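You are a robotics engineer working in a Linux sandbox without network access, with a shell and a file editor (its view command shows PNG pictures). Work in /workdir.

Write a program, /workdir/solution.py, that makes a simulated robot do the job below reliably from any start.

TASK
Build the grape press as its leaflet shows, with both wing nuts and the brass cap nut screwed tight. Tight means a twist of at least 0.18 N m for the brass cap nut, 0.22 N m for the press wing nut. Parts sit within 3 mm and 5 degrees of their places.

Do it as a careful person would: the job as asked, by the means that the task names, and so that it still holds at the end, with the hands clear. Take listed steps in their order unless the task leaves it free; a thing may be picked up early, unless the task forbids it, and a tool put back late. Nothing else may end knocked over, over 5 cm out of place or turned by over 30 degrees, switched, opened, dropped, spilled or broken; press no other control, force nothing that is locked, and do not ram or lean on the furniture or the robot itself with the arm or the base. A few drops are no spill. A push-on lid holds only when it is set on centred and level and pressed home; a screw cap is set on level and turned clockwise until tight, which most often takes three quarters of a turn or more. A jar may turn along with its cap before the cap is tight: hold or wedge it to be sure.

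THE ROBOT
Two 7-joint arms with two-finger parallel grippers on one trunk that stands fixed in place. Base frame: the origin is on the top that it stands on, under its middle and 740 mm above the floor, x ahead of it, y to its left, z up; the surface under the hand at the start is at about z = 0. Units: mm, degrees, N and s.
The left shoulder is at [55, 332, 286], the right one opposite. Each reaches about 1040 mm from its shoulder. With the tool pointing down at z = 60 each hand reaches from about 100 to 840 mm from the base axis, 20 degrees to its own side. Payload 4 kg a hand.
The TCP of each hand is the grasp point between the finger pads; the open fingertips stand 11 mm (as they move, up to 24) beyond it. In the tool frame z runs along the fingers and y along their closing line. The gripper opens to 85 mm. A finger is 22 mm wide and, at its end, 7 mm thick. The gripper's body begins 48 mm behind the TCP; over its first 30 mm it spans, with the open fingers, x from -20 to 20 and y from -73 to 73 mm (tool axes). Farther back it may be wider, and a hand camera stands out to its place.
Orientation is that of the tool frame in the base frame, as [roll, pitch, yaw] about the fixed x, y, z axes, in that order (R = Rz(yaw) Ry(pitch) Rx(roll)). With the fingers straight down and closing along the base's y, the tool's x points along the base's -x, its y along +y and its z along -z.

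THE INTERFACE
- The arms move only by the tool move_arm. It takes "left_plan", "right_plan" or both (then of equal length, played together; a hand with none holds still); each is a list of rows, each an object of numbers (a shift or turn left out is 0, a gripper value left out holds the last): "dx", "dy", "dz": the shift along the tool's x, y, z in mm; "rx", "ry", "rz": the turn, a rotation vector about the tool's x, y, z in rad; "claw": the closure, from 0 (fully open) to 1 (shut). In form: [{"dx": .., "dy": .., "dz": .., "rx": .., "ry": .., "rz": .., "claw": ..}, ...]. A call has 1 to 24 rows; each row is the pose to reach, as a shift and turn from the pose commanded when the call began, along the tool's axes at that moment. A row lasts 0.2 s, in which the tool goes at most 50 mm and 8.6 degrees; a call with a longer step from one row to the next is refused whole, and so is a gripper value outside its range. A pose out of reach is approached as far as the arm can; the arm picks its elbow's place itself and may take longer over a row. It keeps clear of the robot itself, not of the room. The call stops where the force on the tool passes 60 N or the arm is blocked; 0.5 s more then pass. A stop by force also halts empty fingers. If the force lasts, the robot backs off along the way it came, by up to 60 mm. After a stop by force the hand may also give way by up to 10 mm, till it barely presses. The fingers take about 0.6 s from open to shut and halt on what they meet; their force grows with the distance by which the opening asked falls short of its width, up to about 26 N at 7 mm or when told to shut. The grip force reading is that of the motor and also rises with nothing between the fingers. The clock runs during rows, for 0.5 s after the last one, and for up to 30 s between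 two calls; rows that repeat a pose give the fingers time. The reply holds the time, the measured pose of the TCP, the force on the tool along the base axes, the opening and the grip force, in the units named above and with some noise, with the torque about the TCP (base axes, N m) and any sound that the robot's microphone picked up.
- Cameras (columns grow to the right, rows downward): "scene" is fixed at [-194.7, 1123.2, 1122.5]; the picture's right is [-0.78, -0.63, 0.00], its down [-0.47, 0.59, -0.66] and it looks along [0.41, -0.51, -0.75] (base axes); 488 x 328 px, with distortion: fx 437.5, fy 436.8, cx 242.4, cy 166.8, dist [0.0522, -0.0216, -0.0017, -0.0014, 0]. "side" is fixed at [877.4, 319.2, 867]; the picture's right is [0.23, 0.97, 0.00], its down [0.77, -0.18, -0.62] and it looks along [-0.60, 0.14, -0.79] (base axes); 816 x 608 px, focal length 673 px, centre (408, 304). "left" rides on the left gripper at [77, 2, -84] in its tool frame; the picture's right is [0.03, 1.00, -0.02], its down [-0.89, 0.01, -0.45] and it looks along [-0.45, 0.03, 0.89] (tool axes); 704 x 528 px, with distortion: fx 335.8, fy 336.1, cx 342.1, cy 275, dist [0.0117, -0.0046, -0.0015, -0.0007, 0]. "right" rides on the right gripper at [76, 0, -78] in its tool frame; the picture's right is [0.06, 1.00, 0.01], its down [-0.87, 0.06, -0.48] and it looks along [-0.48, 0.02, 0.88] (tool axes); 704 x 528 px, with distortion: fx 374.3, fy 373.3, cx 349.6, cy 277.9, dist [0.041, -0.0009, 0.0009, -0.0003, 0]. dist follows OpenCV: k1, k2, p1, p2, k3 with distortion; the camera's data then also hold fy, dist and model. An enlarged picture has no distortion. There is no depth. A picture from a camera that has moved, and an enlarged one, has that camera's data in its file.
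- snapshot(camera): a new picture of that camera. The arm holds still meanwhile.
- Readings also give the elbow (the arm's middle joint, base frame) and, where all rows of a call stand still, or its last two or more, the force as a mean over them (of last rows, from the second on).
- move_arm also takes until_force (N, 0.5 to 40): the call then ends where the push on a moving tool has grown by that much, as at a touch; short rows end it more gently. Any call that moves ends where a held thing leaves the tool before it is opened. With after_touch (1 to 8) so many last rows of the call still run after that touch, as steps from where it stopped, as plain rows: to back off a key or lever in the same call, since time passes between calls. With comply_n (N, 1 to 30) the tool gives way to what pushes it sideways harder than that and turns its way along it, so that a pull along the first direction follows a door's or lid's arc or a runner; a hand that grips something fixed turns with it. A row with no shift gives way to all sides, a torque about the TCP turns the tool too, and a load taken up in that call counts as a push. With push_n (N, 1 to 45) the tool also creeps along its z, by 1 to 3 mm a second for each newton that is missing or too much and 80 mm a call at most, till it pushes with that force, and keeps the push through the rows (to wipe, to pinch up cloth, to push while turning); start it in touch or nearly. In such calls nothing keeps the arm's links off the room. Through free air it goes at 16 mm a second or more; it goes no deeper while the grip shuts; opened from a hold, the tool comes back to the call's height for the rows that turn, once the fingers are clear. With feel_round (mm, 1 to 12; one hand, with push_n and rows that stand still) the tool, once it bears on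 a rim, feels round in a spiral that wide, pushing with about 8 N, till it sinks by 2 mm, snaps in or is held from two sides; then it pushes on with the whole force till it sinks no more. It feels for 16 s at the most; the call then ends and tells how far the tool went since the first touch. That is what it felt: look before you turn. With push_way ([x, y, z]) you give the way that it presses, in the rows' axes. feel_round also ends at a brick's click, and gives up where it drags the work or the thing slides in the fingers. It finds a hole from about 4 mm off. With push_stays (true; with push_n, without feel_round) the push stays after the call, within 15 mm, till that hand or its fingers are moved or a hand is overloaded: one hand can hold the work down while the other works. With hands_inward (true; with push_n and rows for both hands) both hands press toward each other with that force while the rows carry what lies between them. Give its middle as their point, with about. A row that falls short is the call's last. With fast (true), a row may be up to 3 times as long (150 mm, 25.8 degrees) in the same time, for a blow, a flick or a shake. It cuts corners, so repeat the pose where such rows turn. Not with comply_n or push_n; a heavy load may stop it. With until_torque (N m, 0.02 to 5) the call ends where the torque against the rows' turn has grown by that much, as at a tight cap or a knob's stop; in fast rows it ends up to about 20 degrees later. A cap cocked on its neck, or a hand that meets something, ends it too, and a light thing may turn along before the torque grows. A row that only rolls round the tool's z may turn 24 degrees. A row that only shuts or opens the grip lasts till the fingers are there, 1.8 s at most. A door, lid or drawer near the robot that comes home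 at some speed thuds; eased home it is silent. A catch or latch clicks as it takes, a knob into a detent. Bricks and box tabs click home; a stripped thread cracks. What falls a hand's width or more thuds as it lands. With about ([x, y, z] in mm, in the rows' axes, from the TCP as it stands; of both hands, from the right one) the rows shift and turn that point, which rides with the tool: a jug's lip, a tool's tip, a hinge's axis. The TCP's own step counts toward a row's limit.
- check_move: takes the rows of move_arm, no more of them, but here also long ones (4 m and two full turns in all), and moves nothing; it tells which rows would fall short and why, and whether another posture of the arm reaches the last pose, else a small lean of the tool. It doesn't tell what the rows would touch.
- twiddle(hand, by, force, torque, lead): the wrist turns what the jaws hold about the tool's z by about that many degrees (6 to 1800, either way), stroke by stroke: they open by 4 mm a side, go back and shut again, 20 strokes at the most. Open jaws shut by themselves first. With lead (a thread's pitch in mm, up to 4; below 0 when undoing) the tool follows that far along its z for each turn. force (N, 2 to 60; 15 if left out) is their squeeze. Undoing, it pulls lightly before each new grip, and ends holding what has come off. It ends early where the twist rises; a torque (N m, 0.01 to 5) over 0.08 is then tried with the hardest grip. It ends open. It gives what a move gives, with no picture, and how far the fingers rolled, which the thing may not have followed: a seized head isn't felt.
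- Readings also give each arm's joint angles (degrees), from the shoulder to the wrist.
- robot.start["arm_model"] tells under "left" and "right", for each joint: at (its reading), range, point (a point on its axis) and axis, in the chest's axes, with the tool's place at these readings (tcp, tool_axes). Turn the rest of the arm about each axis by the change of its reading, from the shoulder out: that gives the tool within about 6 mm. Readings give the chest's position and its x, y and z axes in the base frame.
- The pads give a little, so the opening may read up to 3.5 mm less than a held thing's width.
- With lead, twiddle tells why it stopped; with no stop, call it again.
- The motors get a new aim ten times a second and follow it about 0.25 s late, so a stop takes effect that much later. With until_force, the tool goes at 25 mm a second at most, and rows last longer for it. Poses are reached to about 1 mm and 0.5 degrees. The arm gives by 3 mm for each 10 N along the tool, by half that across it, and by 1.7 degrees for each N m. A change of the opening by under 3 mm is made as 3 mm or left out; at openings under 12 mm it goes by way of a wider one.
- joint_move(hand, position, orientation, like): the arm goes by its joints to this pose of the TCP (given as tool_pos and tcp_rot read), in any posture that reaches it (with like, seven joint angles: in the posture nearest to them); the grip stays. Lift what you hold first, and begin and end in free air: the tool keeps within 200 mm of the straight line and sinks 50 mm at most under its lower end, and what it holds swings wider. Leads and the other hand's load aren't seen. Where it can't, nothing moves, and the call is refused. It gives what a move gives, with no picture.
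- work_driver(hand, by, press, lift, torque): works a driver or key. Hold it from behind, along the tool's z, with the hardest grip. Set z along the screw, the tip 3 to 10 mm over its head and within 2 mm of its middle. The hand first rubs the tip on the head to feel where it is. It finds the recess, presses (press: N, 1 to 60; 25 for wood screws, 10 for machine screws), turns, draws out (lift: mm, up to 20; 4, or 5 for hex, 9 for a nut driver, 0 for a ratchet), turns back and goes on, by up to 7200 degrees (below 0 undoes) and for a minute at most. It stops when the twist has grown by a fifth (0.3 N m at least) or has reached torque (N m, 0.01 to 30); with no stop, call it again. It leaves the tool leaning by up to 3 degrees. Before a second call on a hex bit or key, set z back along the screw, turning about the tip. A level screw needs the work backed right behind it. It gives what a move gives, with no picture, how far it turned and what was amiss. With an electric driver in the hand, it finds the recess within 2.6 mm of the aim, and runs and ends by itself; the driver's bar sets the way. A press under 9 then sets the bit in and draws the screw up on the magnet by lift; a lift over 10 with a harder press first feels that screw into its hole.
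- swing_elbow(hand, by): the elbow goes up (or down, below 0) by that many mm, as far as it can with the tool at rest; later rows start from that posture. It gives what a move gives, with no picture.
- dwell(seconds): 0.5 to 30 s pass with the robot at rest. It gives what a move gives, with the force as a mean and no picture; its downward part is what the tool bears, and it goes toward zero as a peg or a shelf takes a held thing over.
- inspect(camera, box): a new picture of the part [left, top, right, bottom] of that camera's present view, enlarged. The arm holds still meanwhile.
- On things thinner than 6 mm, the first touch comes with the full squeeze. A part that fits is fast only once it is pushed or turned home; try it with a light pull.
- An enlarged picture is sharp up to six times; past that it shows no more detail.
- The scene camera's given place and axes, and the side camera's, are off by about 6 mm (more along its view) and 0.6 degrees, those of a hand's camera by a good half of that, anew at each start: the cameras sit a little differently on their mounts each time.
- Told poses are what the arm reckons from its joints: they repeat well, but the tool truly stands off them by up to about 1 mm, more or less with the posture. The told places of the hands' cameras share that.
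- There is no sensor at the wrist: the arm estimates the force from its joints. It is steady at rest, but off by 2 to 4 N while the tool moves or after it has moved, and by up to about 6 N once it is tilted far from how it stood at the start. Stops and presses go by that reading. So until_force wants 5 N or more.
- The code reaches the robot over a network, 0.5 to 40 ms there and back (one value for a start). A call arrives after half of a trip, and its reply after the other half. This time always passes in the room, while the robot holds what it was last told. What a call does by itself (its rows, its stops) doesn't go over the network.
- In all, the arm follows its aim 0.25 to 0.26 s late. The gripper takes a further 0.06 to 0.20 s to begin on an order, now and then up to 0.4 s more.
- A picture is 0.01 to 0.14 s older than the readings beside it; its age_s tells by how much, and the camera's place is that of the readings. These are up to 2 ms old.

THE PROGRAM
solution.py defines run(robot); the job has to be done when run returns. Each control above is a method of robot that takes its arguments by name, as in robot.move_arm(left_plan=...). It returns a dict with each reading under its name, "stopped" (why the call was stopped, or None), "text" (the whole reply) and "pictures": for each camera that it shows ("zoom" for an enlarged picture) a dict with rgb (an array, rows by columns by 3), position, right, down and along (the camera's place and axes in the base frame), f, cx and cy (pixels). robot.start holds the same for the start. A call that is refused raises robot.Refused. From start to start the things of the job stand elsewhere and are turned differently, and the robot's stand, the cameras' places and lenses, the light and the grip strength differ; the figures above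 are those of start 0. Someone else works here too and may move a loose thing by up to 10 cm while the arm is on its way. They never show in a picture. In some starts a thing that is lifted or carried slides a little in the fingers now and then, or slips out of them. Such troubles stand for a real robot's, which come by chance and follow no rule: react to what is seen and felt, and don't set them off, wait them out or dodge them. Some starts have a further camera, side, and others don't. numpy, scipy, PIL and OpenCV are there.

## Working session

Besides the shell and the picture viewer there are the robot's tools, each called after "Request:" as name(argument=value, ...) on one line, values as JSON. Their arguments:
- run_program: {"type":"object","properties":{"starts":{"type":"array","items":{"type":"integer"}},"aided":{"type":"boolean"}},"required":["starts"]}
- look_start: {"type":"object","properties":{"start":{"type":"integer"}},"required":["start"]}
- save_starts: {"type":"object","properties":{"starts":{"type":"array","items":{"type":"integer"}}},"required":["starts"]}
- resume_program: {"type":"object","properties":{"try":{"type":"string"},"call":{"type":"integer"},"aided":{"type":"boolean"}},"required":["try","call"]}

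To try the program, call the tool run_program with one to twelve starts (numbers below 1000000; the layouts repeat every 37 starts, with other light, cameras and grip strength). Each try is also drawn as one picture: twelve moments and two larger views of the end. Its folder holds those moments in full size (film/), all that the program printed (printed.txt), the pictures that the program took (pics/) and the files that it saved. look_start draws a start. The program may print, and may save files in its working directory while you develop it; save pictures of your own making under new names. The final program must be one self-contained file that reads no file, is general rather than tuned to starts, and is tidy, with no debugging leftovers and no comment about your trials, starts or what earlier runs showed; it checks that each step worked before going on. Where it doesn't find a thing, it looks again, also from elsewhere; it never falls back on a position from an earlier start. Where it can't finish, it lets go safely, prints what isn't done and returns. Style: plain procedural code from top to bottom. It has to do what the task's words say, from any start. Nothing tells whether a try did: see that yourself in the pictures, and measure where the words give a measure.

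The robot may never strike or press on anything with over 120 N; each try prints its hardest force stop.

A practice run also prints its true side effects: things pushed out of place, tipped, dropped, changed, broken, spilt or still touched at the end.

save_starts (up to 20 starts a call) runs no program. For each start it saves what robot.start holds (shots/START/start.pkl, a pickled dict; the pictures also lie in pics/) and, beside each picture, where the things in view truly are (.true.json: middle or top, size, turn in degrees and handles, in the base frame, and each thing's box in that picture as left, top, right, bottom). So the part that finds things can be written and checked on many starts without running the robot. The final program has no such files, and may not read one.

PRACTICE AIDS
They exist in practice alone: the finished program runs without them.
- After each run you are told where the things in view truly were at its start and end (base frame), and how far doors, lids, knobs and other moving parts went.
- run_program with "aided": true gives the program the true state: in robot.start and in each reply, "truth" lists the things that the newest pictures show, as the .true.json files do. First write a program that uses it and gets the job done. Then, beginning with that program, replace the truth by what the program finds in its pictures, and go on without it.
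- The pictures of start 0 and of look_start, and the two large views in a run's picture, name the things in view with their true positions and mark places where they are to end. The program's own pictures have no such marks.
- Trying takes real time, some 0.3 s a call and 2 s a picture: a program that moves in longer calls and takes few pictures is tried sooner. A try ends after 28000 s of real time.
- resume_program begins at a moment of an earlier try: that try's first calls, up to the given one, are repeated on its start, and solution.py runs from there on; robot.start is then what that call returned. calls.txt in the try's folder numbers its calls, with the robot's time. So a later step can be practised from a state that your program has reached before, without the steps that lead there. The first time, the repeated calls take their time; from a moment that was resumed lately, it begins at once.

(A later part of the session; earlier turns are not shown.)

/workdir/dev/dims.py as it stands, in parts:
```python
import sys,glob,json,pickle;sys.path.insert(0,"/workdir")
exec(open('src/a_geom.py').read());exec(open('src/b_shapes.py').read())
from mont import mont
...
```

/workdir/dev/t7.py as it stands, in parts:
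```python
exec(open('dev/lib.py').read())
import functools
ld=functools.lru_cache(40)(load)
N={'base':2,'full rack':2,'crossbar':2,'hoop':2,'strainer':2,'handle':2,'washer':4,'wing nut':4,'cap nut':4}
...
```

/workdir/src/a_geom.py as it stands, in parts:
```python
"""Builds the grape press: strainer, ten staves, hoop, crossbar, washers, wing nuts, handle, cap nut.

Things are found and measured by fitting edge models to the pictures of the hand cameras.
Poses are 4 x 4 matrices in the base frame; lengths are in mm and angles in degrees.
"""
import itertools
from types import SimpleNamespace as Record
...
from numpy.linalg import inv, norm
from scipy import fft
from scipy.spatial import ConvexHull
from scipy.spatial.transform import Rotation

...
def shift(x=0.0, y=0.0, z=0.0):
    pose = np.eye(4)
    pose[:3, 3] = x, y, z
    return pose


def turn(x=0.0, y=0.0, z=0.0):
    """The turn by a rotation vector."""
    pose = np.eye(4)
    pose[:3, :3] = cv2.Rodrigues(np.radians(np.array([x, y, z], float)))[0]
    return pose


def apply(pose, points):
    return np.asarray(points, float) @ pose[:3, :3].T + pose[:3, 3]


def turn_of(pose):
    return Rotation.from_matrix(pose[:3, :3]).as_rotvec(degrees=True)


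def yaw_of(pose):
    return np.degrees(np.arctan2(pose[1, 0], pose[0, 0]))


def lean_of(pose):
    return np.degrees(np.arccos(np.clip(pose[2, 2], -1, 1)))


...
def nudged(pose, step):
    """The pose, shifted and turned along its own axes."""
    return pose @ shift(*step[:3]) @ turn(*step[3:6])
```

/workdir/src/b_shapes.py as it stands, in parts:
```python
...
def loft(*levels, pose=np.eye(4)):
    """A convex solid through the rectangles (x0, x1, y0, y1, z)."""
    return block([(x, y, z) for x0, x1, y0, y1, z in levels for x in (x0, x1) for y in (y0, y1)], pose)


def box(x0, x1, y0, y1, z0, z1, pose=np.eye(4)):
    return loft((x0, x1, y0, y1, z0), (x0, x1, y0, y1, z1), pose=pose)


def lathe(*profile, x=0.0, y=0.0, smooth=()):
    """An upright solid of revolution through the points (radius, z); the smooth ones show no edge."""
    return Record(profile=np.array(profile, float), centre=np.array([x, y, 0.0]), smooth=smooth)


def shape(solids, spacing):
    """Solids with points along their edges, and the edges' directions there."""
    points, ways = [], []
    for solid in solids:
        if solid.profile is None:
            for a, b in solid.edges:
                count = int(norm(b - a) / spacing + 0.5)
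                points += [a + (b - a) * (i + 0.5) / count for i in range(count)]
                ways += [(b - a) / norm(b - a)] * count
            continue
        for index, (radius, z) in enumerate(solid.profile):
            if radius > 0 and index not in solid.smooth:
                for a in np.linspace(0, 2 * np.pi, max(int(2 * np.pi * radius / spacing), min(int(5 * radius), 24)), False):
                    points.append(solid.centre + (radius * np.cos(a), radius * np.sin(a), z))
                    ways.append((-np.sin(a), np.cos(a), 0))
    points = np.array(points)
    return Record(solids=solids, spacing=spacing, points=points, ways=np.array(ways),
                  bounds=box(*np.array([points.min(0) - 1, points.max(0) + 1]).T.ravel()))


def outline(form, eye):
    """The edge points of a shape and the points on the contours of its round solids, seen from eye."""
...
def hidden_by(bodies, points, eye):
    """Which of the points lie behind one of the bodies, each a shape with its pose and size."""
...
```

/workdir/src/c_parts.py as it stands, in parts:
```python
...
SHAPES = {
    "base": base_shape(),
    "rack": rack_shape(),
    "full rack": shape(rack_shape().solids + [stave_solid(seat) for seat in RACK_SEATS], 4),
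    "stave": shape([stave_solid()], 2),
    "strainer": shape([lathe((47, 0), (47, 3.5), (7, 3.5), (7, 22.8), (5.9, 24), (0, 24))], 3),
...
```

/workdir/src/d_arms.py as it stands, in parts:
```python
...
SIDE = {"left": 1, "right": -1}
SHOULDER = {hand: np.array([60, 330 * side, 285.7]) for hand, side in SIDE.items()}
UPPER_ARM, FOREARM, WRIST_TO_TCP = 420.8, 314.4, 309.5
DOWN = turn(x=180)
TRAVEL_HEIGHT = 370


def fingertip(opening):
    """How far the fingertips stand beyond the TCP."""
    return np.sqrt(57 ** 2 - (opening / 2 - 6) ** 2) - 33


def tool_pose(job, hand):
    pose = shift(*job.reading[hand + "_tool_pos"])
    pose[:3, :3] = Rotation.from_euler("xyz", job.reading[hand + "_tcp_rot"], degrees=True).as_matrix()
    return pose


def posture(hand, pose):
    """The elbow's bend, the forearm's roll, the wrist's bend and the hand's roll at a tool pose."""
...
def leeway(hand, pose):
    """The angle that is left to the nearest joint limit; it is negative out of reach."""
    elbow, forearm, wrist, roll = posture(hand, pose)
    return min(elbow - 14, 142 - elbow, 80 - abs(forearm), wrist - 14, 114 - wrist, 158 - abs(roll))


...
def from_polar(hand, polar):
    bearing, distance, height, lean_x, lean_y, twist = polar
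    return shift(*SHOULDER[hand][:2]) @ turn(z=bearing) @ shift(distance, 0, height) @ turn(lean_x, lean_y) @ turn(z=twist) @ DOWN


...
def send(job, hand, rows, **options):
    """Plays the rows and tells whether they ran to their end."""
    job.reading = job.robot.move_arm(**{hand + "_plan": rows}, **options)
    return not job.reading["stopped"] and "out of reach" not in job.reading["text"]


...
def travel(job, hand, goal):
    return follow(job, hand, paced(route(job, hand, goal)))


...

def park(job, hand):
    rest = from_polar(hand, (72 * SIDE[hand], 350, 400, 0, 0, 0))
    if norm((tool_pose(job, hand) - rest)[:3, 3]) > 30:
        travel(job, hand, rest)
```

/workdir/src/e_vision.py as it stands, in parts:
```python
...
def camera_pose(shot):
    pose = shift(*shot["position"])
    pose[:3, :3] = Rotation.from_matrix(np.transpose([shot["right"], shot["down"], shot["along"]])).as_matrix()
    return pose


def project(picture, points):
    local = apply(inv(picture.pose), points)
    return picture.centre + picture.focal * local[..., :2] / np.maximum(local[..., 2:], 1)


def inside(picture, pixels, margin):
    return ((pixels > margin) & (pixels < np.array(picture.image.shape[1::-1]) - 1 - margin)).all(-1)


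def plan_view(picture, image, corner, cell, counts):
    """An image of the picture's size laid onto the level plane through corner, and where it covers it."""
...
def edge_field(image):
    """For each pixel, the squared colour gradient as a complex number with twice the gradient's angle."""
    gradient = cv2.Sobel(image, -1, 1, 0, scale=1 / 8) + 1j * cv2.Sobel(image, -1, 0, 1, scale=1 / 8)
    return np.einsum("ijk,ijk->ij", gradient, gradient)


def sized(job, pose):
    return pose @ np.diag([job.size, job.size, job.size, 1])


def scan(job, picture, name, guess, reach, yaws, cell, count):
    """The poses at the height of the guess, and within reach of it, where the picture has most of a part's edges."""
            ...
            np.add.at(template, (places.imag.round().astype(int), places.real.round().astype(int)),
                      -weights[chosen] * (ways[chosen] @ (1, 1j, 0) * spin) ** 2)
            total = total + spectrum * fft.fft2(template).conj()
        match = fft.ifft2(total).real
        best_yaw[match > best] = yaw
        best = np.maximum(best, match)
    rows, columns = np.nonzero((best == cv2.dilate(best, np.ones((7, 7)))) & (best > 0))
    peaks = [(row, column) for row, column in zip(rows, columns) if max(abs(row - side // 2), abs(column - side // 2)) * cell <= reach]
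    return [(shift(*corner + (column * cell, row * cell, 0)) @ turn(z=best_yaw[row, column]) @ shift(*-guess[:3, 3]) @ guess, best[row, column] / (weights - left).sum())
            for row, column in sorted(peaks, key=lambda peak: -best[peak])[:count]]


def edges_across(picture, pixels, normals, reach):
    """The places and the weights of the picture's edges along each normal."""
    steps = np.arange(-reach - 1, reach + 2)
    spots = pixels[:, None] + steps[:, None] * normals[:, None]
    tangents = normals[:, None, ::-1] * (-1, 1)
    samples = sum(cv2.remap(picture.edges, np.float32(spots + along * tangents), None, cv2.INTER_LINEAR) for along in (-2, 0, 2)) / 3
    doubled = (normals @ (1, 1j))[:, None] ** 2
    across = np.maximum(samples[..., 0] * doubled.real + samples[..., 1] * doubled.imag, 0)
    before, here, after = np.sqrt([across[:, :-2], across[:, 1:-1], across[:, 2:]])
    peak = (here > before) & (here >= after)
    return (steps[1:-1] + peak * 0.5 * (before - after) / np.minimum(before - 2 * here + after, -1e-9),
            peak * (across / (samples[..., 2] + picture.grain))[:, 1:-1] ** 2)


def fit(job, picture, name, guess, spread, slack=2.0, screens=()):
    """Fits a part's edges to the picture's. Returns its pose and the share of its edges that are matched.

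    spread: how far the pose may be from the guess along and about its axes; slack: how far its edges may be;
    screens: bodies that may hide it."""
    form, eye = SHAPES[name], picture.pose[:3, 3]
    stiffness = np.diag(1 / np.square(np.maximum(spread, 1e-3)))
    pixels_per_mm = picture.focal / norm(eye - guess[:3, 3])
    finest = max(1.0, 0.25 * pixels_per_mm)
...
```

View /workdir/tmp/m.png

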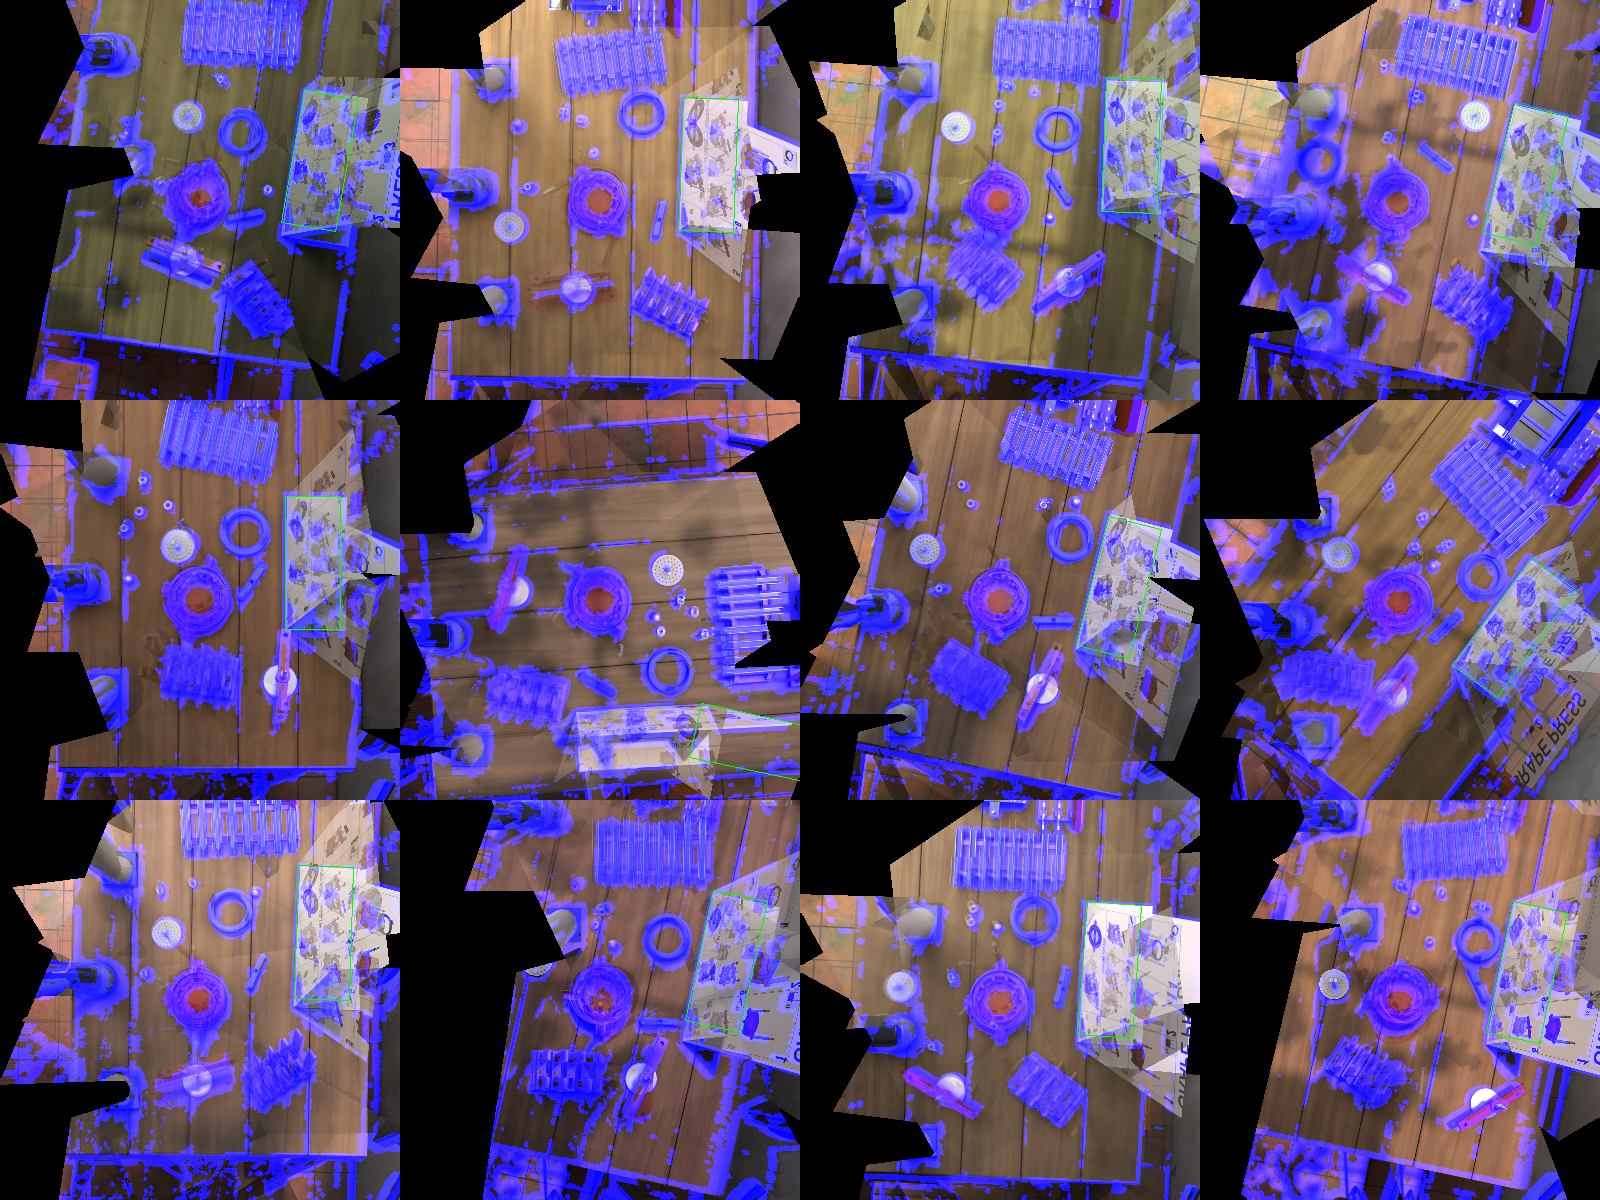

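```bash
cd /workdir && python3 - <<'E'
import re
s=open('src/e_vision.py').read()
a=s.index('    return [(shift(*corner + (column');b=s.index('def edges_across')
s=s[:a]+'''    return [shift(*corner + (column * cell, row * cell, 0)) @ turn(z=best_yaw[row, column]) @ shift(*-guess[:3, 3]) @ guess
            for row, column in sorted(peaks, key=lambda peak: -best[peak])[:count]]


'''+s[b:]
a=s.index('def fit(')
s=s[:a]+'''def fit(job, picture, name, guess, spread, slack, screens=()):
    """Fits a part's edges to the picture's: its pose, how well its edges match and what share of them is in view.

    spread: how far the pose may be from the guess along and about its axes; slack: how far the edges may be;
    screens: the bodies that may hide it."""
    form, eye = SHAPES[name], picture.pose[:3, 3]
    stiffness = np.diag(1 / np.square(np.maximum(spread, 1e-3)))
    pixels_per_mm = picture.focal / norm(eye - guess[:3, 3])
    finest = max(1.0, 0.25 * pixels_per_mm)
    pose, moved = guess, np.zeros(6)
    for stage, blur in enumerate([*np.geomspace(max(slack * pixels_per_mm, finest), finest, 6), finest]):
        placing = sized(job, pose)
        if stage in (0, 4):
            points, ways = outline(form, apply(inv(placing), eye))
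            places = apply(placing, points)
            shown = ~hidden_by([(form, placing)], places, eye)
            seen = shown & inside(picture, project(picture, places), 4)
            seen[seen] = ~hidden_by([picture.fingers, *screens], places[seen], eye)
            points, ways = points[seen], ways[seen]
            if len(points) < 12:
                return Record(pose=guess, score=0.0, share=0.0)
        pixels = project(picture, apply(placing, points))
        tangents = (project(picture, apply(placing, points + ways / 10)) - pixels) * 10
        lengths = norm(tangents, axis=1) + 1e-12
        normals = tangents[:, ::-1] * (-1, 1) / lengths[:, None]
        worth = np.minimum(lengths / pixels_per_mm, 1)
        offsets, weights = edges_across(picture, pixels, normals, int(3 * blur) + 1)
        slopes = np.transpose([((project(picture, apply(sized(job, nudged(pose, step)), points)) - pixels) * normals).sum(1)
                               for step in np.eye(6) / 100]) * 100
        step = np.zeros(6)
        for _ in range(5):
            pull = weights * np.exp(-0.5 * ((offsets - (slopes @ step)[:, None]) / blur) ** 2)
            trust = 0.3 * worth / (pull.sum(1) + 0.3) / blur ** 2
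            step = np.linalg.solve(slopes.T @ (slopes * (trust * pull.sum(1))[:, None]) + stiffness,
                                   slopes.T @ (trust * (pull * offsets).sum(1)) - stiffness @ moved)
        pose, moved = nudged(pose, step), moved + step
    facing = worth * (0.05 + (np.array([(np.cos(a), np.sin(a)) for a in np.arange(8) * np.pi / 8]) @ normals.T) ** 4)
    return Record(pose=pose, score=(facing @ pull.max(1) / facing.sum(1)).min(), share=seen.sum() / shown.sum())


def locate(job, picture, name, guess, reach, turning, spread, count=3, screens=()):
    """Sightings of a part that is shifted and turned from the guess by up to so much, the best first."""
    part = PARTS[name]
    cell = part.cell if reach > 40 else part.cell / 2
    pitch = np.degrees(2.5 * cell / part.radius)
    steps = int(min(turning, part.period / 2) / pitch + 0.5)
    poses = scan(job, picture, name, guess, reach, np.arange(-steps, steps + 1) * pitch, cell, count)
    sightings = [fit(job, picture, name, pose, spread, cell, screens) for pose in poses or [guess]]
    sightings.sort(key=lambda sighting: -sighting.score)
    if part.lookalike and turning > part.lookalike and sightings[0].score > part.sure / 2:
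        turned = [fit(job, picture, name, sightings[0].pose @ turn(z=yaw), spread, cell, screens)
                  for yaw in range(0, part.period, part.lookalike)]
        sightings[0] = max(turned, key=lambda sighting: sighting.score)
    return sightings


def take_picture(job, hand, frame):
    shot = job.robot.inspect(camera=hand, box=[int(edge) for edge in frame])["pictures"]["zoom"]
    image = cv2.GaussianBlur(np.log(np.float32(shot["rgb"]) + 20), (0, 0), 0.8)
    field = edge_field(image)
    tool = camera_pose(shot) @ inv(job.cameras[hand].told)
    return Record(tool=tool, pose=tool @ job.cameras[hand].mount, focal=shot["f"], centre=np.array([shot["cx"], shot["cy"]]),
                  image=image, edges=np.dstack([field.real, field.imag, abs(field)]), grain=4 * np.median(abs(field)) + 2e-5,
                  fingers=(fingers(round(opening(job, hand))), tool))


def seen_at(job, hand, tool, points):
    """Where points show in a hand camera's whole view, as shares of its width and height."""
    camera = job.cameras[hand]
    return project(Record(pose=tool @ camera.mount, focal=camera.focal, centre=camera.centre), points) / camera.frame


def look(job, hand, point, radius):
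    """An enlarged picture of what lies within a radius of a point."""
    camera, tool = job.cameras[hand], tool_pose(job, hand)
    depth = apply(inv(tool @ camera.mount), point)[2]
    half = np.clip(camera.focal * radius / max(depth, 1) / camera.frame[1], 1 / 12, 1 / 2)
    middle = np.clip(seen_at(job, hand, tool, point), half, 1 - half)
    return take_picture(job, hand, np.r_[(middle - half) * camera.frame, (middle + half) * camera.frame])

'''
open('src/e_vision.py','w').write(s)
s=open('src/d_arms.py').read()
a=s.index('def fingertip');b=s.index('def tool_pose')
s=s[:a]+'''def fingertip(width):
    """How far the fingertips stand beyond the TCP at an opening."""
    return np.sqrt(57 ** 2 - (width / 2 - 6) ** 2) - 33


@functools.cache
def fingers(width):
    """The shape of the palm and the fingers in the tool frame."""
    y, tip = width / 2, fingertip(width)
    solids = [box(-20, 20, -45, 45, -102, -48)]
    for side in (turn(), turn(z=180)):
        solids += [box(-11, 11, y, y + 7.5, tip - 38, tip, side), box(-8, 8, y + 7, y + 14.5, tip - 40, tip - 6, side),
                   loft((-14, 14, y + 1, y + 17, tip - 38), (-14, 14, y, y + 32, tip - 47), (-20, 20, y, 74, -62),
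                        (-20, 20, y, 70, -98), pose=side)]
    return shape(solids, 20)


def opening(job, hand):
    return job.reading[hand + "_grip_width"]


'''+s[b:]
s=s.replace('TRAVEL_HEIGHT = 370\n','''TRAVEL_HEIGHT = 360
WRIST_SOLIDS = [box(-40, 40, -40, 40, -350, -100), box(38, 103, -20, 20, -125, -76), box(-62, -34, -25, 25, -124, -84),
                box(0, 79, -47, 47, -170, -138)]
COLUMNS = shape([lathe((0, 0), *[(58, z) for z in range(0, 500, 15)], x=60, y=330 * side) for side in SIDE.values()]
                + [lathe((0, 0), *[(70 if z < 140 else 45, z) for z in range(0, 500, 15)])], 12)
''')
s=s.replace('def park(','''def set_opening(job, hand, width):
    send(job, hand, [{"claw": float(np.clip(1 - width / 85, 0, 1))}])


def park(''')
s=s.rstrip('\n')+'''


def visit(job, hand, goal):
    """Takes one hand to the goal, with the other one out of its way."""
    park(job, "left" if hand == "right" else "right")
    job.hand = hand
    return travel(job, hand, goal)

'''
open('src/d_arms.py','w').write(s)
s=open('src/a_geom.py').read().replace('import itertools','import functools\nimport itertools')
open('src/a_geom.py','w').write(s)
s=open('src/c_parts.py').read().rstrip('\n')+'''


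def grip(centre, width, room, yaws=(0, 180)):
    """A place to take a part: its width there, how far below it the fingertips may go, and the tool's yaws."""
    return Record(centre=np.array(centre, float), width=width, room=room, yaws=yaws)


def kind(radius, period, cell, sure, grips=(), lead=0, lookalike=0):
    """period: the turn that leaves it unchanged; cell: the grid to seek it on; sure: the score of a true sighting;
    lead: how far it slides to its seat; lookalike: the turn that leaves it almost unchanged."""
    return Record(radius=radius, period=period, cell=cell, sure=sure, grips=grips, lead=lead, lookalike=lookalike)


ANY_YAW = range(0, 360, 20)
PARTS = {
    "base": kind(115, 180, 3, 0.25, lookalike=36),
    "full rack": kind(120, 180, 2.5, 0.25),
    "crossbar": kind(118, 180, 3, 0.3, [grip((0, 0, 56), 36, 14)], lead=35),
    "hoop": kind(70, 180, 2, 0.45, [grip((0, side * 60.5, 26), 5, 8.5) for side in (-1, 1)], lead=13, lookalike=12),
    "strainer": kind(47, 0, 2, 0.45, [grip((0, 0, 15), 14, 9, ANY_YAW)], lead=20),
    "handle": kind(61, 180, 2, 0.3, [grip((0, 0, 9), 17.4, 6.5)], lead=23),
    "wing nut": kind(24, 180, 1.2, 0.25, [grip((0, 0, 7), 22, 4.5)], lead=11),
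    "washer": kind(12.5, 0, 1.2, 0.4, [grip((0, 0, 6), 25, 4.2, ANY_YAW)], lead=19),
    "cap nut": kind(13, 0, 1.2, 0.4, [grip((0, 0, 8), 26, 5.5, ANY_YAW)], lead=9),
    "stave": kind(14, 180, 1.2, 0.3, [grip((0, 0, 86), 10, 14), grip((0, 0, 86), 28, 14, (90, 270))], lead=21),
}

'''
open('src/c_parts.py','w').write(s)
E
cat > src/f_survey.py <<'E'

# ---------------------------------------------------------------- finding things

class Stuck(Exception):
    """The job can't go on."""


LOOSE_PARTS = {"full rack": 1, "crossbar": 1, "hoop": 1, "strainer": 1, "handle": 1, "wing nut": 2, "washer": 2, "cap nut": 1}
ON_TABLE = (5, 5, 0.7, 0.1, 0.1, 10)
MAP_CELL, MAP_SIDE = 3, 400


def placed_on(job, pose, seat):
    """The pose of a seat that is given at nominal size in the frame of another pose."""
    return sized(job, pose) @ seat @ inv(sized(job, np.eye(4)))


def bodies(job, but=()):
    return [(SHAPES[thing.name], sized(job, thing.pose)) for thing in job.things if not any(thing is other for other in but)]


def apart(a, b):
    return norm(a[:2, 3] - b[:2, 3])


def off_robot(hand, tool):
    """Whether a pose high over the table keeps the hand and the wrist well away from the robot's columns."""
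    return all(norm(point[:2] - SHOULDER[hand][:2]) > 190 and (point[0] > 200 or point[1] * SIDE[hand] > 450 and point[0] > -100)
               for point in apply(tool, [(0, 0, 0), (0, 0, -WRIST_TO_TCP)]))


def spots_round(centre, radius, spacing):
    steps = np.arange(-radius, radius + 1, spacing)
    return np.array([centre + (x, y, 0) for x in steps for y in steps if np.hypot(x, y) <= radius and centre[0] + x > -110])


def sweep(job, centre, radius):
    """Yields pictures, from places not used before, that together show the table round a point."""
    spots = spots_round(centre, radius, radius / 10)
    views = []
    for view in itertools.product(SIDE, range(-75, 111, 15), (300, 420, 540), range(-150, 151, 60)):
        hand, bearing, distance, twist = view
        tool = from_polar(hand, (bearing * SIDE[hand], distance, 400, 0, 0, twist))
        if off_robot(hand, tool) and view not in job.views_used[-30:]:
            views.append((view, tool, (abs(seen_at(job, hand, tool, spots) - (0.5, 0.31)) < (0.42, 0.23)).all(1)))
    wanted = 2 - norm(spots - centre, axis=1) / radius
    while True:
        view, tool, shown = max(views, key=lambda entry: wanted @ entry[2] * (1 if entry[0][0] == job.hand else 0.6))
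        if wanted @ shown < 4:
            return
        wanted[shown] = 0
        job.views_used.append(view)
        visit(job, view[0], tool)
        width, height = job.cameras[view[0]].frame
        for left in (0, 0.375 * width):
            yield take_picture(job, view[0], (left, 0, left + 0.625 * width, 0.625 * height))


def aim_of(picture, height):
    """The pose on a level plane that the middle of a picture shows."""
    ray = picture.pose[:3, :3] @ (*(np.array(picture.image.shape[1::-1]) / 2 - picture.centre) / picture.focal, 1)
    return shift(*picture.pose[:3, 3] + ray * (height - picture.pose[2, 3]) / ray[2])


def views_of(job, hands, point, count):
    """Hands and tool poses that show a point: the steepest view first, then each as unlike the others as can be."""
    options = []
    leans = [np.eye(4)] + [turn(22 * np.cos(a), 22 * np.sin(a)) for a in np.arange(8) * np.pi / 4]
    for hand, lean, yaw in itertools.product(hands, leans, range(0, 360, 30)):
        for distance in range(340, 750, 50):
            tool = shift(*point) @ lean @ turn(z=yaw) @ DOWN @ shift(*-apply(job.cameras[hand].mount, (0, -0.3 * distance, distance)))
            if tool[2, 3] > TRAVEL_HEIGHT and leeway(hand, tool) > 3 and off_robot(hand, tool):
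                options.append((hand, tool, norm((tool @ job.cameras[hand].mount)[:2, 3] - point[:2]) + distance))
                break
    chosen = sorted(options, key=lambda option: option[2])[:1]
    while 0 < len(chosen) < min(count, len(options)):
        chosen.append(max(options, key=lambda option: min(norm((option[1] - other[1])[:3, :3] * (1, 1, 3)) for other in chosen)
                          / (option[2] + 400)))
    return [option[:2] for option in chosen]


def find_base(job):
    """Finds the press's base roughly, starting where the scene camera points."""
    scene = camera_pose(job.robot.start["pictures"]["scene"])
    centre = scene[:3, 3] - scene[:3, 2] * scene[2, 3] / scene[2, 2]
    centre[:2] = np.clip(centre[:2], (200, -500), (450, 500))
    for picture in itertools.chain.from_iterable(sweep(job, centre, radius) for radius in (300, 400, 800)):
        for job.size in (0.95, 1.03):
            best = locate(job, picture, "base", aim_of(picture, 0), 330, 180, (20, 20, 25, 0.4, 0.4, 5), 2)[0]
            if best.score > PARTS["base"].sure and best.share > 0.6:
                eye = picture.pose[:3, 3]
                stretch = eye[2] / (eye[2] - best.pose[2, 3])
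                job.size *= stretch
                job.base.pose = shift(*eye + (best.pose[:3, 3] - eye) * stretch) @ turn(z=yaw_of(best.pose))
                return
    raise Stuck("the base was not found")


def calibrate(job):
    """Looks at the base from many sides to learn its pose, the kit's size and how the hand cameras truly sit."""
    middle = apply(job.base.pose, (0, 0, 75))
    sightings = []
    for hand in sorted(SIDE, key=lambda hand: hand != job.hand):
        for _, tool in sorted(views_of(job, [hand], middle, 7), key=lambda view: posture(*view)[3]):
            visit(job, hand, tool)
            picture = look(job, hand, middle, 150)
            best = locate(job, picture, "base", job.base.pose, 30, 3, (15, 15, 15, 0.7, 0.7, 3), 2)[0]
            if best.score > PARTS["base"].sure:
                sightings.append((hand, picture.tool, inv(picture.pose) @ best.pose))
    if len(sightings) < 5:
        return False

    def unpack(values):
        mounts = {hand: nudged(job.cameras[hand].told, step) for hand, step in zip(SIDE, values[5:].reshape(2, 6))}
        return job.base.pose @ shift(*values[:3]) @ turn(z=values[3]), 1 + values[4] / 100, mounts

    def misfits(values):
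        base, stretch, mounts = unpack(values)
        errors = [inv(tool) @ base @ inv(shift(*seen[:3, 3] * (stretch - 1)) @ seen) @ inv(mounts[hand]) for hand, tool, seen in sightings]
        return np.concatenate([np.r_[error[:3, 3] / 0.5, turn_of(error) / 0.07] for error in errors]
                              + [values[5:] / np.tile(np.repeat((4, 0.4), 3), 2)])

    solution = least_squares(misfits, np.zeros(17), loss="soft_l1")
    job.base.pose, stretch, mounts = unpack(solution.x)
    job.size *= stretch
    for hand in SIDE:
        job.cameras[hand].mount = mounts[hand]
    return np.median(abs(solution.fun)) < 2


def add_to_map(job, layers, picture):
    """Adds up, seen from above: the number of views, the rise from table to paper colour, and the sharp edges."""
    corner, counts = job.base.pose[:3, 3] - np.array([1, 1, 0]) * MAP_SIDE * MAP_CELL / 2, (MAP_SIDE, MAP_SIDE)
    pale, covered = plan_view(picture, cv2.medianBlur(picture.image @ np.float32([-1, 0, 2]), 5), corner, MAP_CELL, counts)
    pale = cv2.morphologyEx(pale, cv2.MORPH_CLOSE, np.ones((5, 5)))
    rise = cv2.Sobel(pale, -1, 1, 0) + 1j * cv2.Sobel(pale, -1, 0, 1)
    sharp = abs(edge_field(cv2.morphologyEx(picture.image, cv2.MORPH_CLOSE, np.ones((9, 9))))) > 0.005
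    sharp = plan_view(picture, cv2.dilate(np.uint8(sharp), np.ones((15, 15))), corner + (0, 0, 20), MAP_CELL, counts)[0]
    layers += covered * np.array([covered, rise / (abs(rise) + 2), sharp])


def read_map(job, layers):
    """Finds the leaflet by its lower edge, which faces the base, and the patches where other things lie."""
    views, half = layers[0].real, MAP_SIDE // 2
    across, along = np.meshgrid(*[(np.arange(MAP_SIDE) - half) * MAP_CELL] * 2)
    edges = []
    for yaw in range(0, 360, 2):
        rise = (layers[1] * np.exp(-1j * np.radians(yaw))).real / (views + 0.5)
        rise = cv2.warpAffine(rise, cv2.getRotationMatrix2D((half, half), yaw, 1), rise.shape)
        rise = cv2.blur(rise, (3, 400 // MAP_CELL)) * (across > 130) * (np.hypot(across, along) < 450)
        edges.append((rise.max(), yaw, across.flat[rise.argmax()], along.flat[rise.argmax()]))
    _, yaw, x, y = max(edges)
    job.leaflet = shift(*job.base.pose[:3, 3]) @ turn(z=yaw) @ shift(x, y)
    busy = cv2.morphologyEx(np.uint8(layers[2].real > 0.55 * views), cv2.MORPH_CLOSE, np.ones((5, 5)))
    busy = cv2.morphologyEx(busy, cv2.MORPH_OPEN, cv2.getStructuringElement(cv2.MORPH_ELLIPSE, (21, 21)))[::3, ::3] > 0
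    job.clutter = job.base.pose[:3, 3] + np.dstack([across, along, 0 * along])[::3, ::3][busy]


def is_taken(job, name, pose, things):
    """Whether a sighting falls on the leaflet, the robot or one of these things."""
    x, y, _ = apply(inv(job.leaflet), pose[:3, 3])
    if 0 < x < 400 and abs(y) < 200 or norm(COLUMNS.points[:, :2] - pose[:2, 3], axis=1).min() < 5:
        return True
    margin = 3 if name == "stave" else 8
    return any((SHAPES[thing.name].footprint @ (*apply(inv(sized(job, thing.pose)), pose[:3, 3])[:2], 1)).max() < margin
               for thing in things if (name, thing.name) != ("stave", "rack"))


def sightings_in(job, picture, name):
    part = PARTS[name]
    found = locate(job, picture, name, aim_of(picture, job.base.pose[2, 3]), 330, 180, ON_TABLE, 6 if part.radius < 65 else 2)
    return [sighting for sighting in found if sighting.score > part.sure and sighting.share > (0.95 if part.radius < 65 else 0.6)]


def survey(job):
    """Finds all the loose parts, and what else stands round the base."""
    layers = np.zeros((3, MAP_SIDE, MAP_SIDE), complex)
    sightings = {name: [] for name in LOOSE_PARTS}
    for radius in (480, 480, 560, 700):
        for picture in sweep(job, job.base.pose[:3, 3], radius):
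            add_to_map(job, layers, picture)
            for name in LOOSE_PARTS:
                sightings[name] += sightings_in(job, picture, name)
        read_map(job, layers)
        job.things, missing = [job.base], []
        for name, count in LOOSE_PARTS.items():
            for sighting in sorted(sightings[name], key=lambda sighting: -sighting.score * sighting.share ** 0.3):
                if count and not is_taken(job, name, sighting.pose, job.things) and apart(sighting.pose, job.base.pose) < radius + 60:
                    job.things.append(Record(name=name, pose=sighting.pose, seat=None))
                    count -= 1
            missing += [name] * count
        if not missing:
            break
    else:
        raise Stuck("not found: " + ", ".join(missing))
    for thing in job.things:
        if PARTS[thing.name].radius > 40:
            job.clutter = job.clutter[norm(job.clutter - thing.pose[:3, 3], axis=1) > PARTS[thing.name].radius + 25]


def find_staves(job):
    """Finds the rack and each stave that stands on it."""
    rack = next(thing for thing in job.things if thing.name == "full rack")
    rack.name, staves, best_score = "rack", [], 0
    for hand, tool in views_of(job, SIDE, apply(rack.pose, (0, 0, 70)), 6):
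        visit(job, hand, tool)
        picture = look(job, hand, apply(rack.pose, (0, 0, 70)), 145)
        best = locate(job, picture, "full rack", rack.pose, 100, 180, ON_TABLE)[0]
        if best.score > best_score:
            rack.pose, best_score = best.pose, best.score
        guess = placed_on(job, rack.pose, shift(z=10))
        for sighting in locate(job, picture, "stave", guess, 125, 12, (3, 3, 0.7, 1.5, 1.5, 8), 25, bodies(job)):
            on_rack = (abs(apply(inv(sized(job, rack.pose)), sighting.pose[:3, 3])[:2]) < (62, 107)).all()
            if on_rack and len(staves) < 10 and sighting.score > PARTS["stave"].sure and not is_taken(job, "stave", sighting.pose, staves):
                staves.append(Record(name="stave", pose=sighting.pose, seat=None))
        if len(staves) == 10:
            job.things += staves
            return
    raise Stuck(f"only {len(staves)} staves were found")

E
python3 - <<'E'
s=open('/workdir/src/b_shapes.py').read()
s=s.replace("""                  bounds=box(""","""                  footprint=ConvexHull(points[:, :2]).equations,
                  bounds=box(""")
open('/workdir/src/b_shapes.py','w').write(s)
s=open('/workdir/src/a_geom.py').read().replace('from scipy import fft\n','from scipy import fft\nfrom scipy.optimize import least_squares\n')
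open('/workdir/src/a_geom.py','w').write(s)
E
cat > src/h_run.py <<'E'

# ---------------------------------------------------------------- the job

def new_job(robot):
    job = Record(robot=robot, reading=robot.start, cameras={}, size=1.0, things=[], views_used=[], failed=[],
                 base=Record(name="base", pose=None, seat=np.eye(4)))
    for hand in SIDE:
        shot = robot.start["pictures"][hand]
        told = inv(tool_pose(job, hand)) @ camera_pose(shot)
        job.cameras[hand] = Record(told=told, mount=told, focal=shot["f"], centre=np.array([shot["cx"], shot["cy"]]),
                                   frame=np.array(shot["rgb"].shape[1::-1]))
    job.hand = min(SIDE, key=lambda hand: tool_pose(job, hand)[1, 3] * SIDE[hand])
    return job


def run(robot):
    job = new_job(robot)
    try:
        find_base(job)
        calibrate(job)
        survey(job)
        find_staves(job)
    except Stuck as reason:
        print("Not done:", reason)
E
cat > dev/x_log.py <<'E'

# ======== dev logging
import time as _t, pickle as _pk
np.set_printoptions(suppress=True,linewidth=200,precision=2)
_L=Record(n=0,pics=[],fits=[],t0=_t.time(),job=None,depth=0,calls=0)
def _ps(T): return '(%.1f %.1f %.1f y%.1f l%.1f)'%(*T[:3,3],yaw_of(T),lean_of(T) if T[2,2]>-.3 else 180-lean_of(T))
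def _wrap(name,after=None,before=None):
    if name not in globals(): return
    f=globals()[name]
    def g(*a,**k):
        if before: before(*a,**k)
        r=f(*a,**k)
        if after: after(r,*a,**k)
        return r
    globals()[name]=g
def _pic(p,job,hand,frame):
    p.n=_L.n;_L.n+=1;_L.pics.append(dict(hand=hand,tool=p.tool,pose=p.pose,w=opening(job,hand),size=job.size,things=[(t.name,t.pose.copy()) for t in job.things]))
_wrap('take_picture',_pic)
_wrap('fit',lambda r,job,p,name,guess,spread,*a,**k:_L.fits.append((p.n,name,guess,r.pose,r.score,r.share,job.size,spread)))
def _send(r,job,hand,rows,**k):
    if not r: print('   !send',hand,len(rows),k,job.reading['stopped'],[l for l in job.reading['text'].split('\n') if 'reach' in l],_ps(tool_pose(job,hand)),job.reading[hand+'_force'],job.reading[hand+'_joint angles'])
_wrap('send',_send)
def _st(job): return '[t%.0f w%.0f p%d]'%(job.reading['time_s'],_t.time()-_L.t0,_L.n)
_wrap('new_job',lambda r,*a:setattr(_L,'job',r))
_wrap('find_base',lambda r,job:print(_st(job),'base',_ps(job.base.pose),job.size))
_wrap('least_squares',lambda r,*a,**k:print('  calib n',len(r.fun)//6-2,'rms',np.sqrt((r.fun[:-12].reshape(-1,6)**2).mean(0)),r.x))
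_wrap('calibrate',lambda r,job:print(_st(job),'calibrated',r,_ps(job.base.pose),'%.4f'%job.size))
_wrap('survey',lambda r,job:print(_st(job),'survey','leaflet',_ps(job.leaflet),*[t.name+_ps(t.pose) for t in job.things]))
_wrap('find_staves',lambda r,job:print(_st(job),'staves',*[_ps(t.pose) for t in job.things if t.name=='stave']))
_run=run
def run(robot):
    try: _run(robot)
    finally:
        j=_L.job
        _pk.dump(dict(pics=_L.pics,fits=_L.fits,job={k:v for k,v in vars(j).items() if k not in('robot','reading')}),open('log.pkl','wb'))
        print(_st(j),'END');print(' '*3000)
E
cat > mk.sh <<'E'
#!/bin/sh
cd /workdir; cat src/*.py "$@" > solution.py; python3 -c "import solution" && wc -l solution.py
E
chmod +x mk.sh; ./mk.sh dev/x_log.py
```

```text
882 solution.py
```

Request:
run_program(starts=[3,5,9,15])

```text
start 3: the program ran to its end; ended at 112 s after 55 calls; force stops 0; side effects: none; picture: runs/010_start3/film.png
truly, at the start (base frame, mm): grape press base middle [296.0, -35.0, 90.0], turned -96.0 degrees; strainer disc middle [530.0, -290.0, 10.0], turned -76.0 degrees; oak stave middle [447.0, 252.0, 55.0], turned -52.0 degrees; oak stave middle [479.0, 275.0, 55.0], turned -57.0 degrees; oak stave middle [511.0, 298.0, 55.0], turned 126.0 degrees; oak stave middle [558.0, 329.0, 55.0], turned 126.0 degrees; oak stave middle [575.0, 344.0, 55.0], turned 126.0 degrees; oak stave middle [483.0, 201.0, 55.0], turned 126.0 degrees; oak stave middle [515.0, 225.0, 55.0], turned 126.0 degrees; oak stave middle [547.0, 248.0, 55.0], turned 126.0 degrees; oak stave middle [579.0, 271.0, 55.0], turned 126.0 degrees; oak stave middle [611.0, 294.0, 55.0], turned 126.0 degrees; basket hoop middle [61.0, -156.0, 14.0],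 turned 180.0 degrees; press crossbar middle [241.0, 192.0, 46.0], turned -149.0 degrees; spindle handle middle [411.0, -166.0, 6.0], turned -142.0 degrees; thick washer middle [256.0, -437.0, 3.0], turned -169.0 degrees
truly, at the end (base frame, mm): grape press base middle [296.0, -35.0, 90.0], turned -96.0 degrees; strainer disc middle [530.0, -290.0, 10.0], turned -76.0 degrees; oak stave middle [447.0, 252.0, 55.0], turned -52.0 degrees; oak stave middle [479.0, 275.0, 55.0], turned -57.0 degrees; oak stave middle [511.0, 298.0, 55.0], turned 126.0 degrees; oak stave middle [558.0, 329.0, 55.0], turned 126.0 degrees; oak stave middle [575.0, 344.0, 55.0], turned 126.0 degrees; oak stave middle [483.0, 201.0, 55.0], turned 126.0 degrees; oak stave middle [515.0, 225.0, 55.0], turned 126.0 degrees; oak stave middle [547.0, 248.0, 55.0], turned 126.0 degrees; oak stave middle [579.0, 271.0, 55.0], turned 126.0 degrees; oak stave middle [611.0, 294.0, 55.0], turned 126.0 degrees; basket hoop middle [61.0, -156.0, 14.0], turned 180.0 degrees; press crossbar middle [241.0, 192.0, 46.0], turned -149.0 degrees; spindle handle middle [411.0, -166.0, 6.0], turned -142.0 degrees; thick washer middle [256.0, -437.0, 3.0], turned -169.0 degrees

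start 5: the program ran to its end; ended at 203 s after 81 calls; force stops 0; side effects: none; picture: runs/010_start5/film.png
truly, at the start (base frame, mm): grape press base middle [447.0, -102.0, 94.0], turned -125.0 degrees; strainer disc middle [656.0, -200.0, 9.0], turned -160.0 degrees; oak stave middle [332.0, 158.0, 57.0], turned -78.0 degrees; oak stave middle [291.0, 150.0, 57.0], turned 105.0 degrees; oak stave middle [250.0, 142.0, 57.0], turned -77.0 degrees; oak stave middle [210.0, 133.0, 57.0], turned -78.0 degrees; oak stave middle [169.0, 125.0, 57.0], turned -78.0 degrees; oak stave middle [318.0, 222.0, 57.0], turned -78.0 degrees; oak stave middle [278.0, 214.0, 57.0], turned -78.0 degrees; oak stave middle [237.0, 205.0, 57.0], turned -78.0 degrees; oak stave middle [196.0, 197.0, 57.0], turned -78.0 degrees; oak stave middle [156.0, 189.0, 57.0], turned -78.0 degrees; basket hoop middle [663.0, 102.0, 14.0], turned 3.0 degrees; press crossbar middle [196.0, -136.0, 47.0], turned -72.0 degrees; spindle handle middle [446.0, 142.0, 4.0], turned -150.0 degrees; thick washer middle [635.0, -16.0, 1.0], turned -108.0 degrees
truly, at the end (base frame, mm): grape press base middle [447.0, -102.0, 94.0], turned -125.0 degrees; strainer disc middle [656.0, -200.0, 9.0], turned -160.0 degrees; oak stave middle [332.0, 158.0, 57.0], turned -78.0 degrees; oak stave middle [291.0, 150.0, 57.0], turned 105.0 degrees; oak stave middle [250.0, 142.0, 57.0], turned -77.0 degrees; oak stave middle [210.0, 133.0, 57.0], turned -78.0 degrees; oak stave middle [169.0, 125.0, 57.0], turned -78.0 degrees; oak stave middle [318.0, 222.0, 57.0], turned -78.0 degrees; oak stave middle [278.0, 214.0, 57.0], turned -78.0 degrees; oak stave middle [237.0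, 205.0, 57.0], turned -78.0 degrees; oak stave middle [196.0, 197.0, 57.0], turned -78.0 degrees; oak stave middle [156.0, 189.0, 57.0], turned -78.0 degrees; basket hoop middle [663.0, 102.0, 14.0], turned 3.0 degrees; press crossbar middle [196.0, -136.0, 47.0], turned -72.0 degrees; spindle handle middle [446.0, 142.0, 4.0], turned -150.0 degrees; thick washer middle [635.0, -16.0, 1.0], turned -108.0 degrees

start 9: the program ran to its end; ended at 96 s after 41 calls; force stops 0; side effects: none; picture: runs/010_start9/film.png
truly, at the start (base frame, mm): grape press base middle [162.0, 560.0, 94.0], turned -90.0 degrees; strainer disc middle [-18.0, 439.0, 10.0], turned 155.0 degrees; oak stave middle [-10.0, 800.0, 57.0], turned -84.0 degrees; oak stave middle [31.0, 802.0, 57.0], turned 93.0 degrees; oak stave middle [90.0, 805.0, 57.0], turned 92.0 degrees; oak stave middle [114.0, 806.0, 57.0], turned 93.0 degrees; oak stave middle [155.0, 808.0, 57.0], turned 93.0 degrees; oak stave middle [-7.0, 735.0, 57.0], turned -85.0 degrees; oak stave middle [34.0, 737.0, 57.0], turned 93.0 degrees; oak stave middle [75.0, 739.0, 57.0], turned 93.0 degrees; oak stave middle [117.0, 741.0, 57.0], turned 93.0 degrees; oak stave middle [158.0, 743.0, 57.0], turned 93.0 degrees; basket hoop middle [373.0, 376.0, 14.0], turned -66.0 degrees; press crossbar middle [293.0, 793.0, 48.0], turned -66.0 degrees; spindle handle middle [348.0, 627.0, 5.0], turned -178.0 degrees; thick washer middle [160.0, 340.0, 2.0], turned -106.0 degrees
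truly, at the end (base frame, mm): grape press base middle [162.0, 560.0, 94.0], turned -90.0 degrees; strainer disc middle [-18.0, 439.0, 10.0], turned 155.0 degrees; oak stave middle [-10.0, 800.0, 57.0], turned -84.0 degrees; oak stave middle [31.0, 802.0, 57.0], turned 93.0 degrees; oak stave middle [90.0, 805.0, 57.0], turned 92.0 degrees; oak stave middle [114.0, 806.0, 57.0], turned 93.0 degrees; oak stave middle [155.0, 808.0, 57.0], turned 93.0 degrees; oak stave middle [-7.0, 735.0, 57.0], turned -85.0 degrees; oak stave middle [34.0, 737.0, 57.0], turned 93.0 degrees; oak stave middle [75.0, 739.0, 57.0], turned 93.0 degrees; oak stave middle [117.0, 741.0, 57.0], turned 93.0 degrees; oak stave middle [158.0, 743.0, 57.0], turned 93.0 degrees; basket hoop middle [373.0, 376.0, 14.0], turned -66.0 degrees; press crossbar middle [293.0, 793.0, 48.0], turned -66.0 degrees; spindle handle middle [348.0, 627.0, 5.0], turned -178.0 degrees; thick washer middle [160.0, 340.0, 2.0], turned -106.0 degrees

start 15: the program ran to its end; ended at 139 s after 63 calls; force stops 0; side effects: none; picture: runs/010_start15/film.png
truly, at the start (base frame, mm): grape press base middle [336.0, 370.0, 90.0], turned -11.0 degrees; strainer disc middle [162.0, 186.0, 5.0], turned 85.0 degrees; oak stave middle [328.0, 583.0, 53.0], turned 76.0 degrees; oak stave middle [387.0, 570.0, 53.0], turned 75.0 degrees; oak stave middle [426.0, 562.0, 53.0], turned 77.0 degrees; oak stave middle [448.0, 552.0, 53.0], turned 76.0 degrees; oak stave middle [489.0, 542.0, 53.0], turned 76.0 degrees; oak stave middle [312.0, 520.0, 53.0], turned 76.0 degrees; oak stave middle [335.0, 515.0, 53.0], turned 78.0 degrees; oak stave middle [392.0, 499.0, 53.0], turned 76.0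 degrees; oak stave middle [433.0, 489.0, 53.0], turned 76.0 degrees; oak stave middle [473.0, 479.0, 53.0], turned 76.0 degrees; basket hoop middle [415.0, 100.0, 10.0], turned 83.0 degrees; press crossbar middle [608.0, 507.0, 43.0], turned -111.0 degrees; spindle handle middle [508.0, 208.0, 0.0], turned 160.0 degrees; thick washer middle [145.0, 27.0, -3.0], turned -56.0 degrees
truly, at the end (base frame, mm): grape press base middle [336.0, 370.0, 90.0], turned -11.0 degrees; strainer disc middle [162.0, 186.0, 5.0], turned 85.0 degrees; oak stave middle [328.0, 583.0, 53.0], turned 76.0 degrees; oak stave middle [387.0, 570.0, 53.0], turned 75.0 degrees; oak stave middle [426.0, 562.0, 53.0], turned 77.0 degrees; oak stave middle [448.0, 552.0, 53.0], turned 76.0 degrees; oak stave middle [489.0, 542.0, 53.0], turned 76.0 degrees; oak stave middle [312.0, 520.0, 53.0], turned 76.0 degrees; oak stave middle [335.0, 515.0, 53.0], turned 78.0 degrees; oak stave middle [392.0, 499.0, 53.0], turned 76.0 degrees; oak stave middle [433.0, 489.0, 53.0], turned 76.0 degrees; oak stave middle [473.0, 479.0, 53.0], turned 76.0 degrees; basket hoop middle [415.0, 100.0, 10.0], turned 83.0 degrees; press crossbar middle [608.0, 507.0, 43.0], turned -111.0 degrees; spindle handle middle [508.0, 208.0, 0.0], turned 160.0 degrees; thick washer middle [145.0, 27.0, -3.0], turned -56.0 degrees
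```

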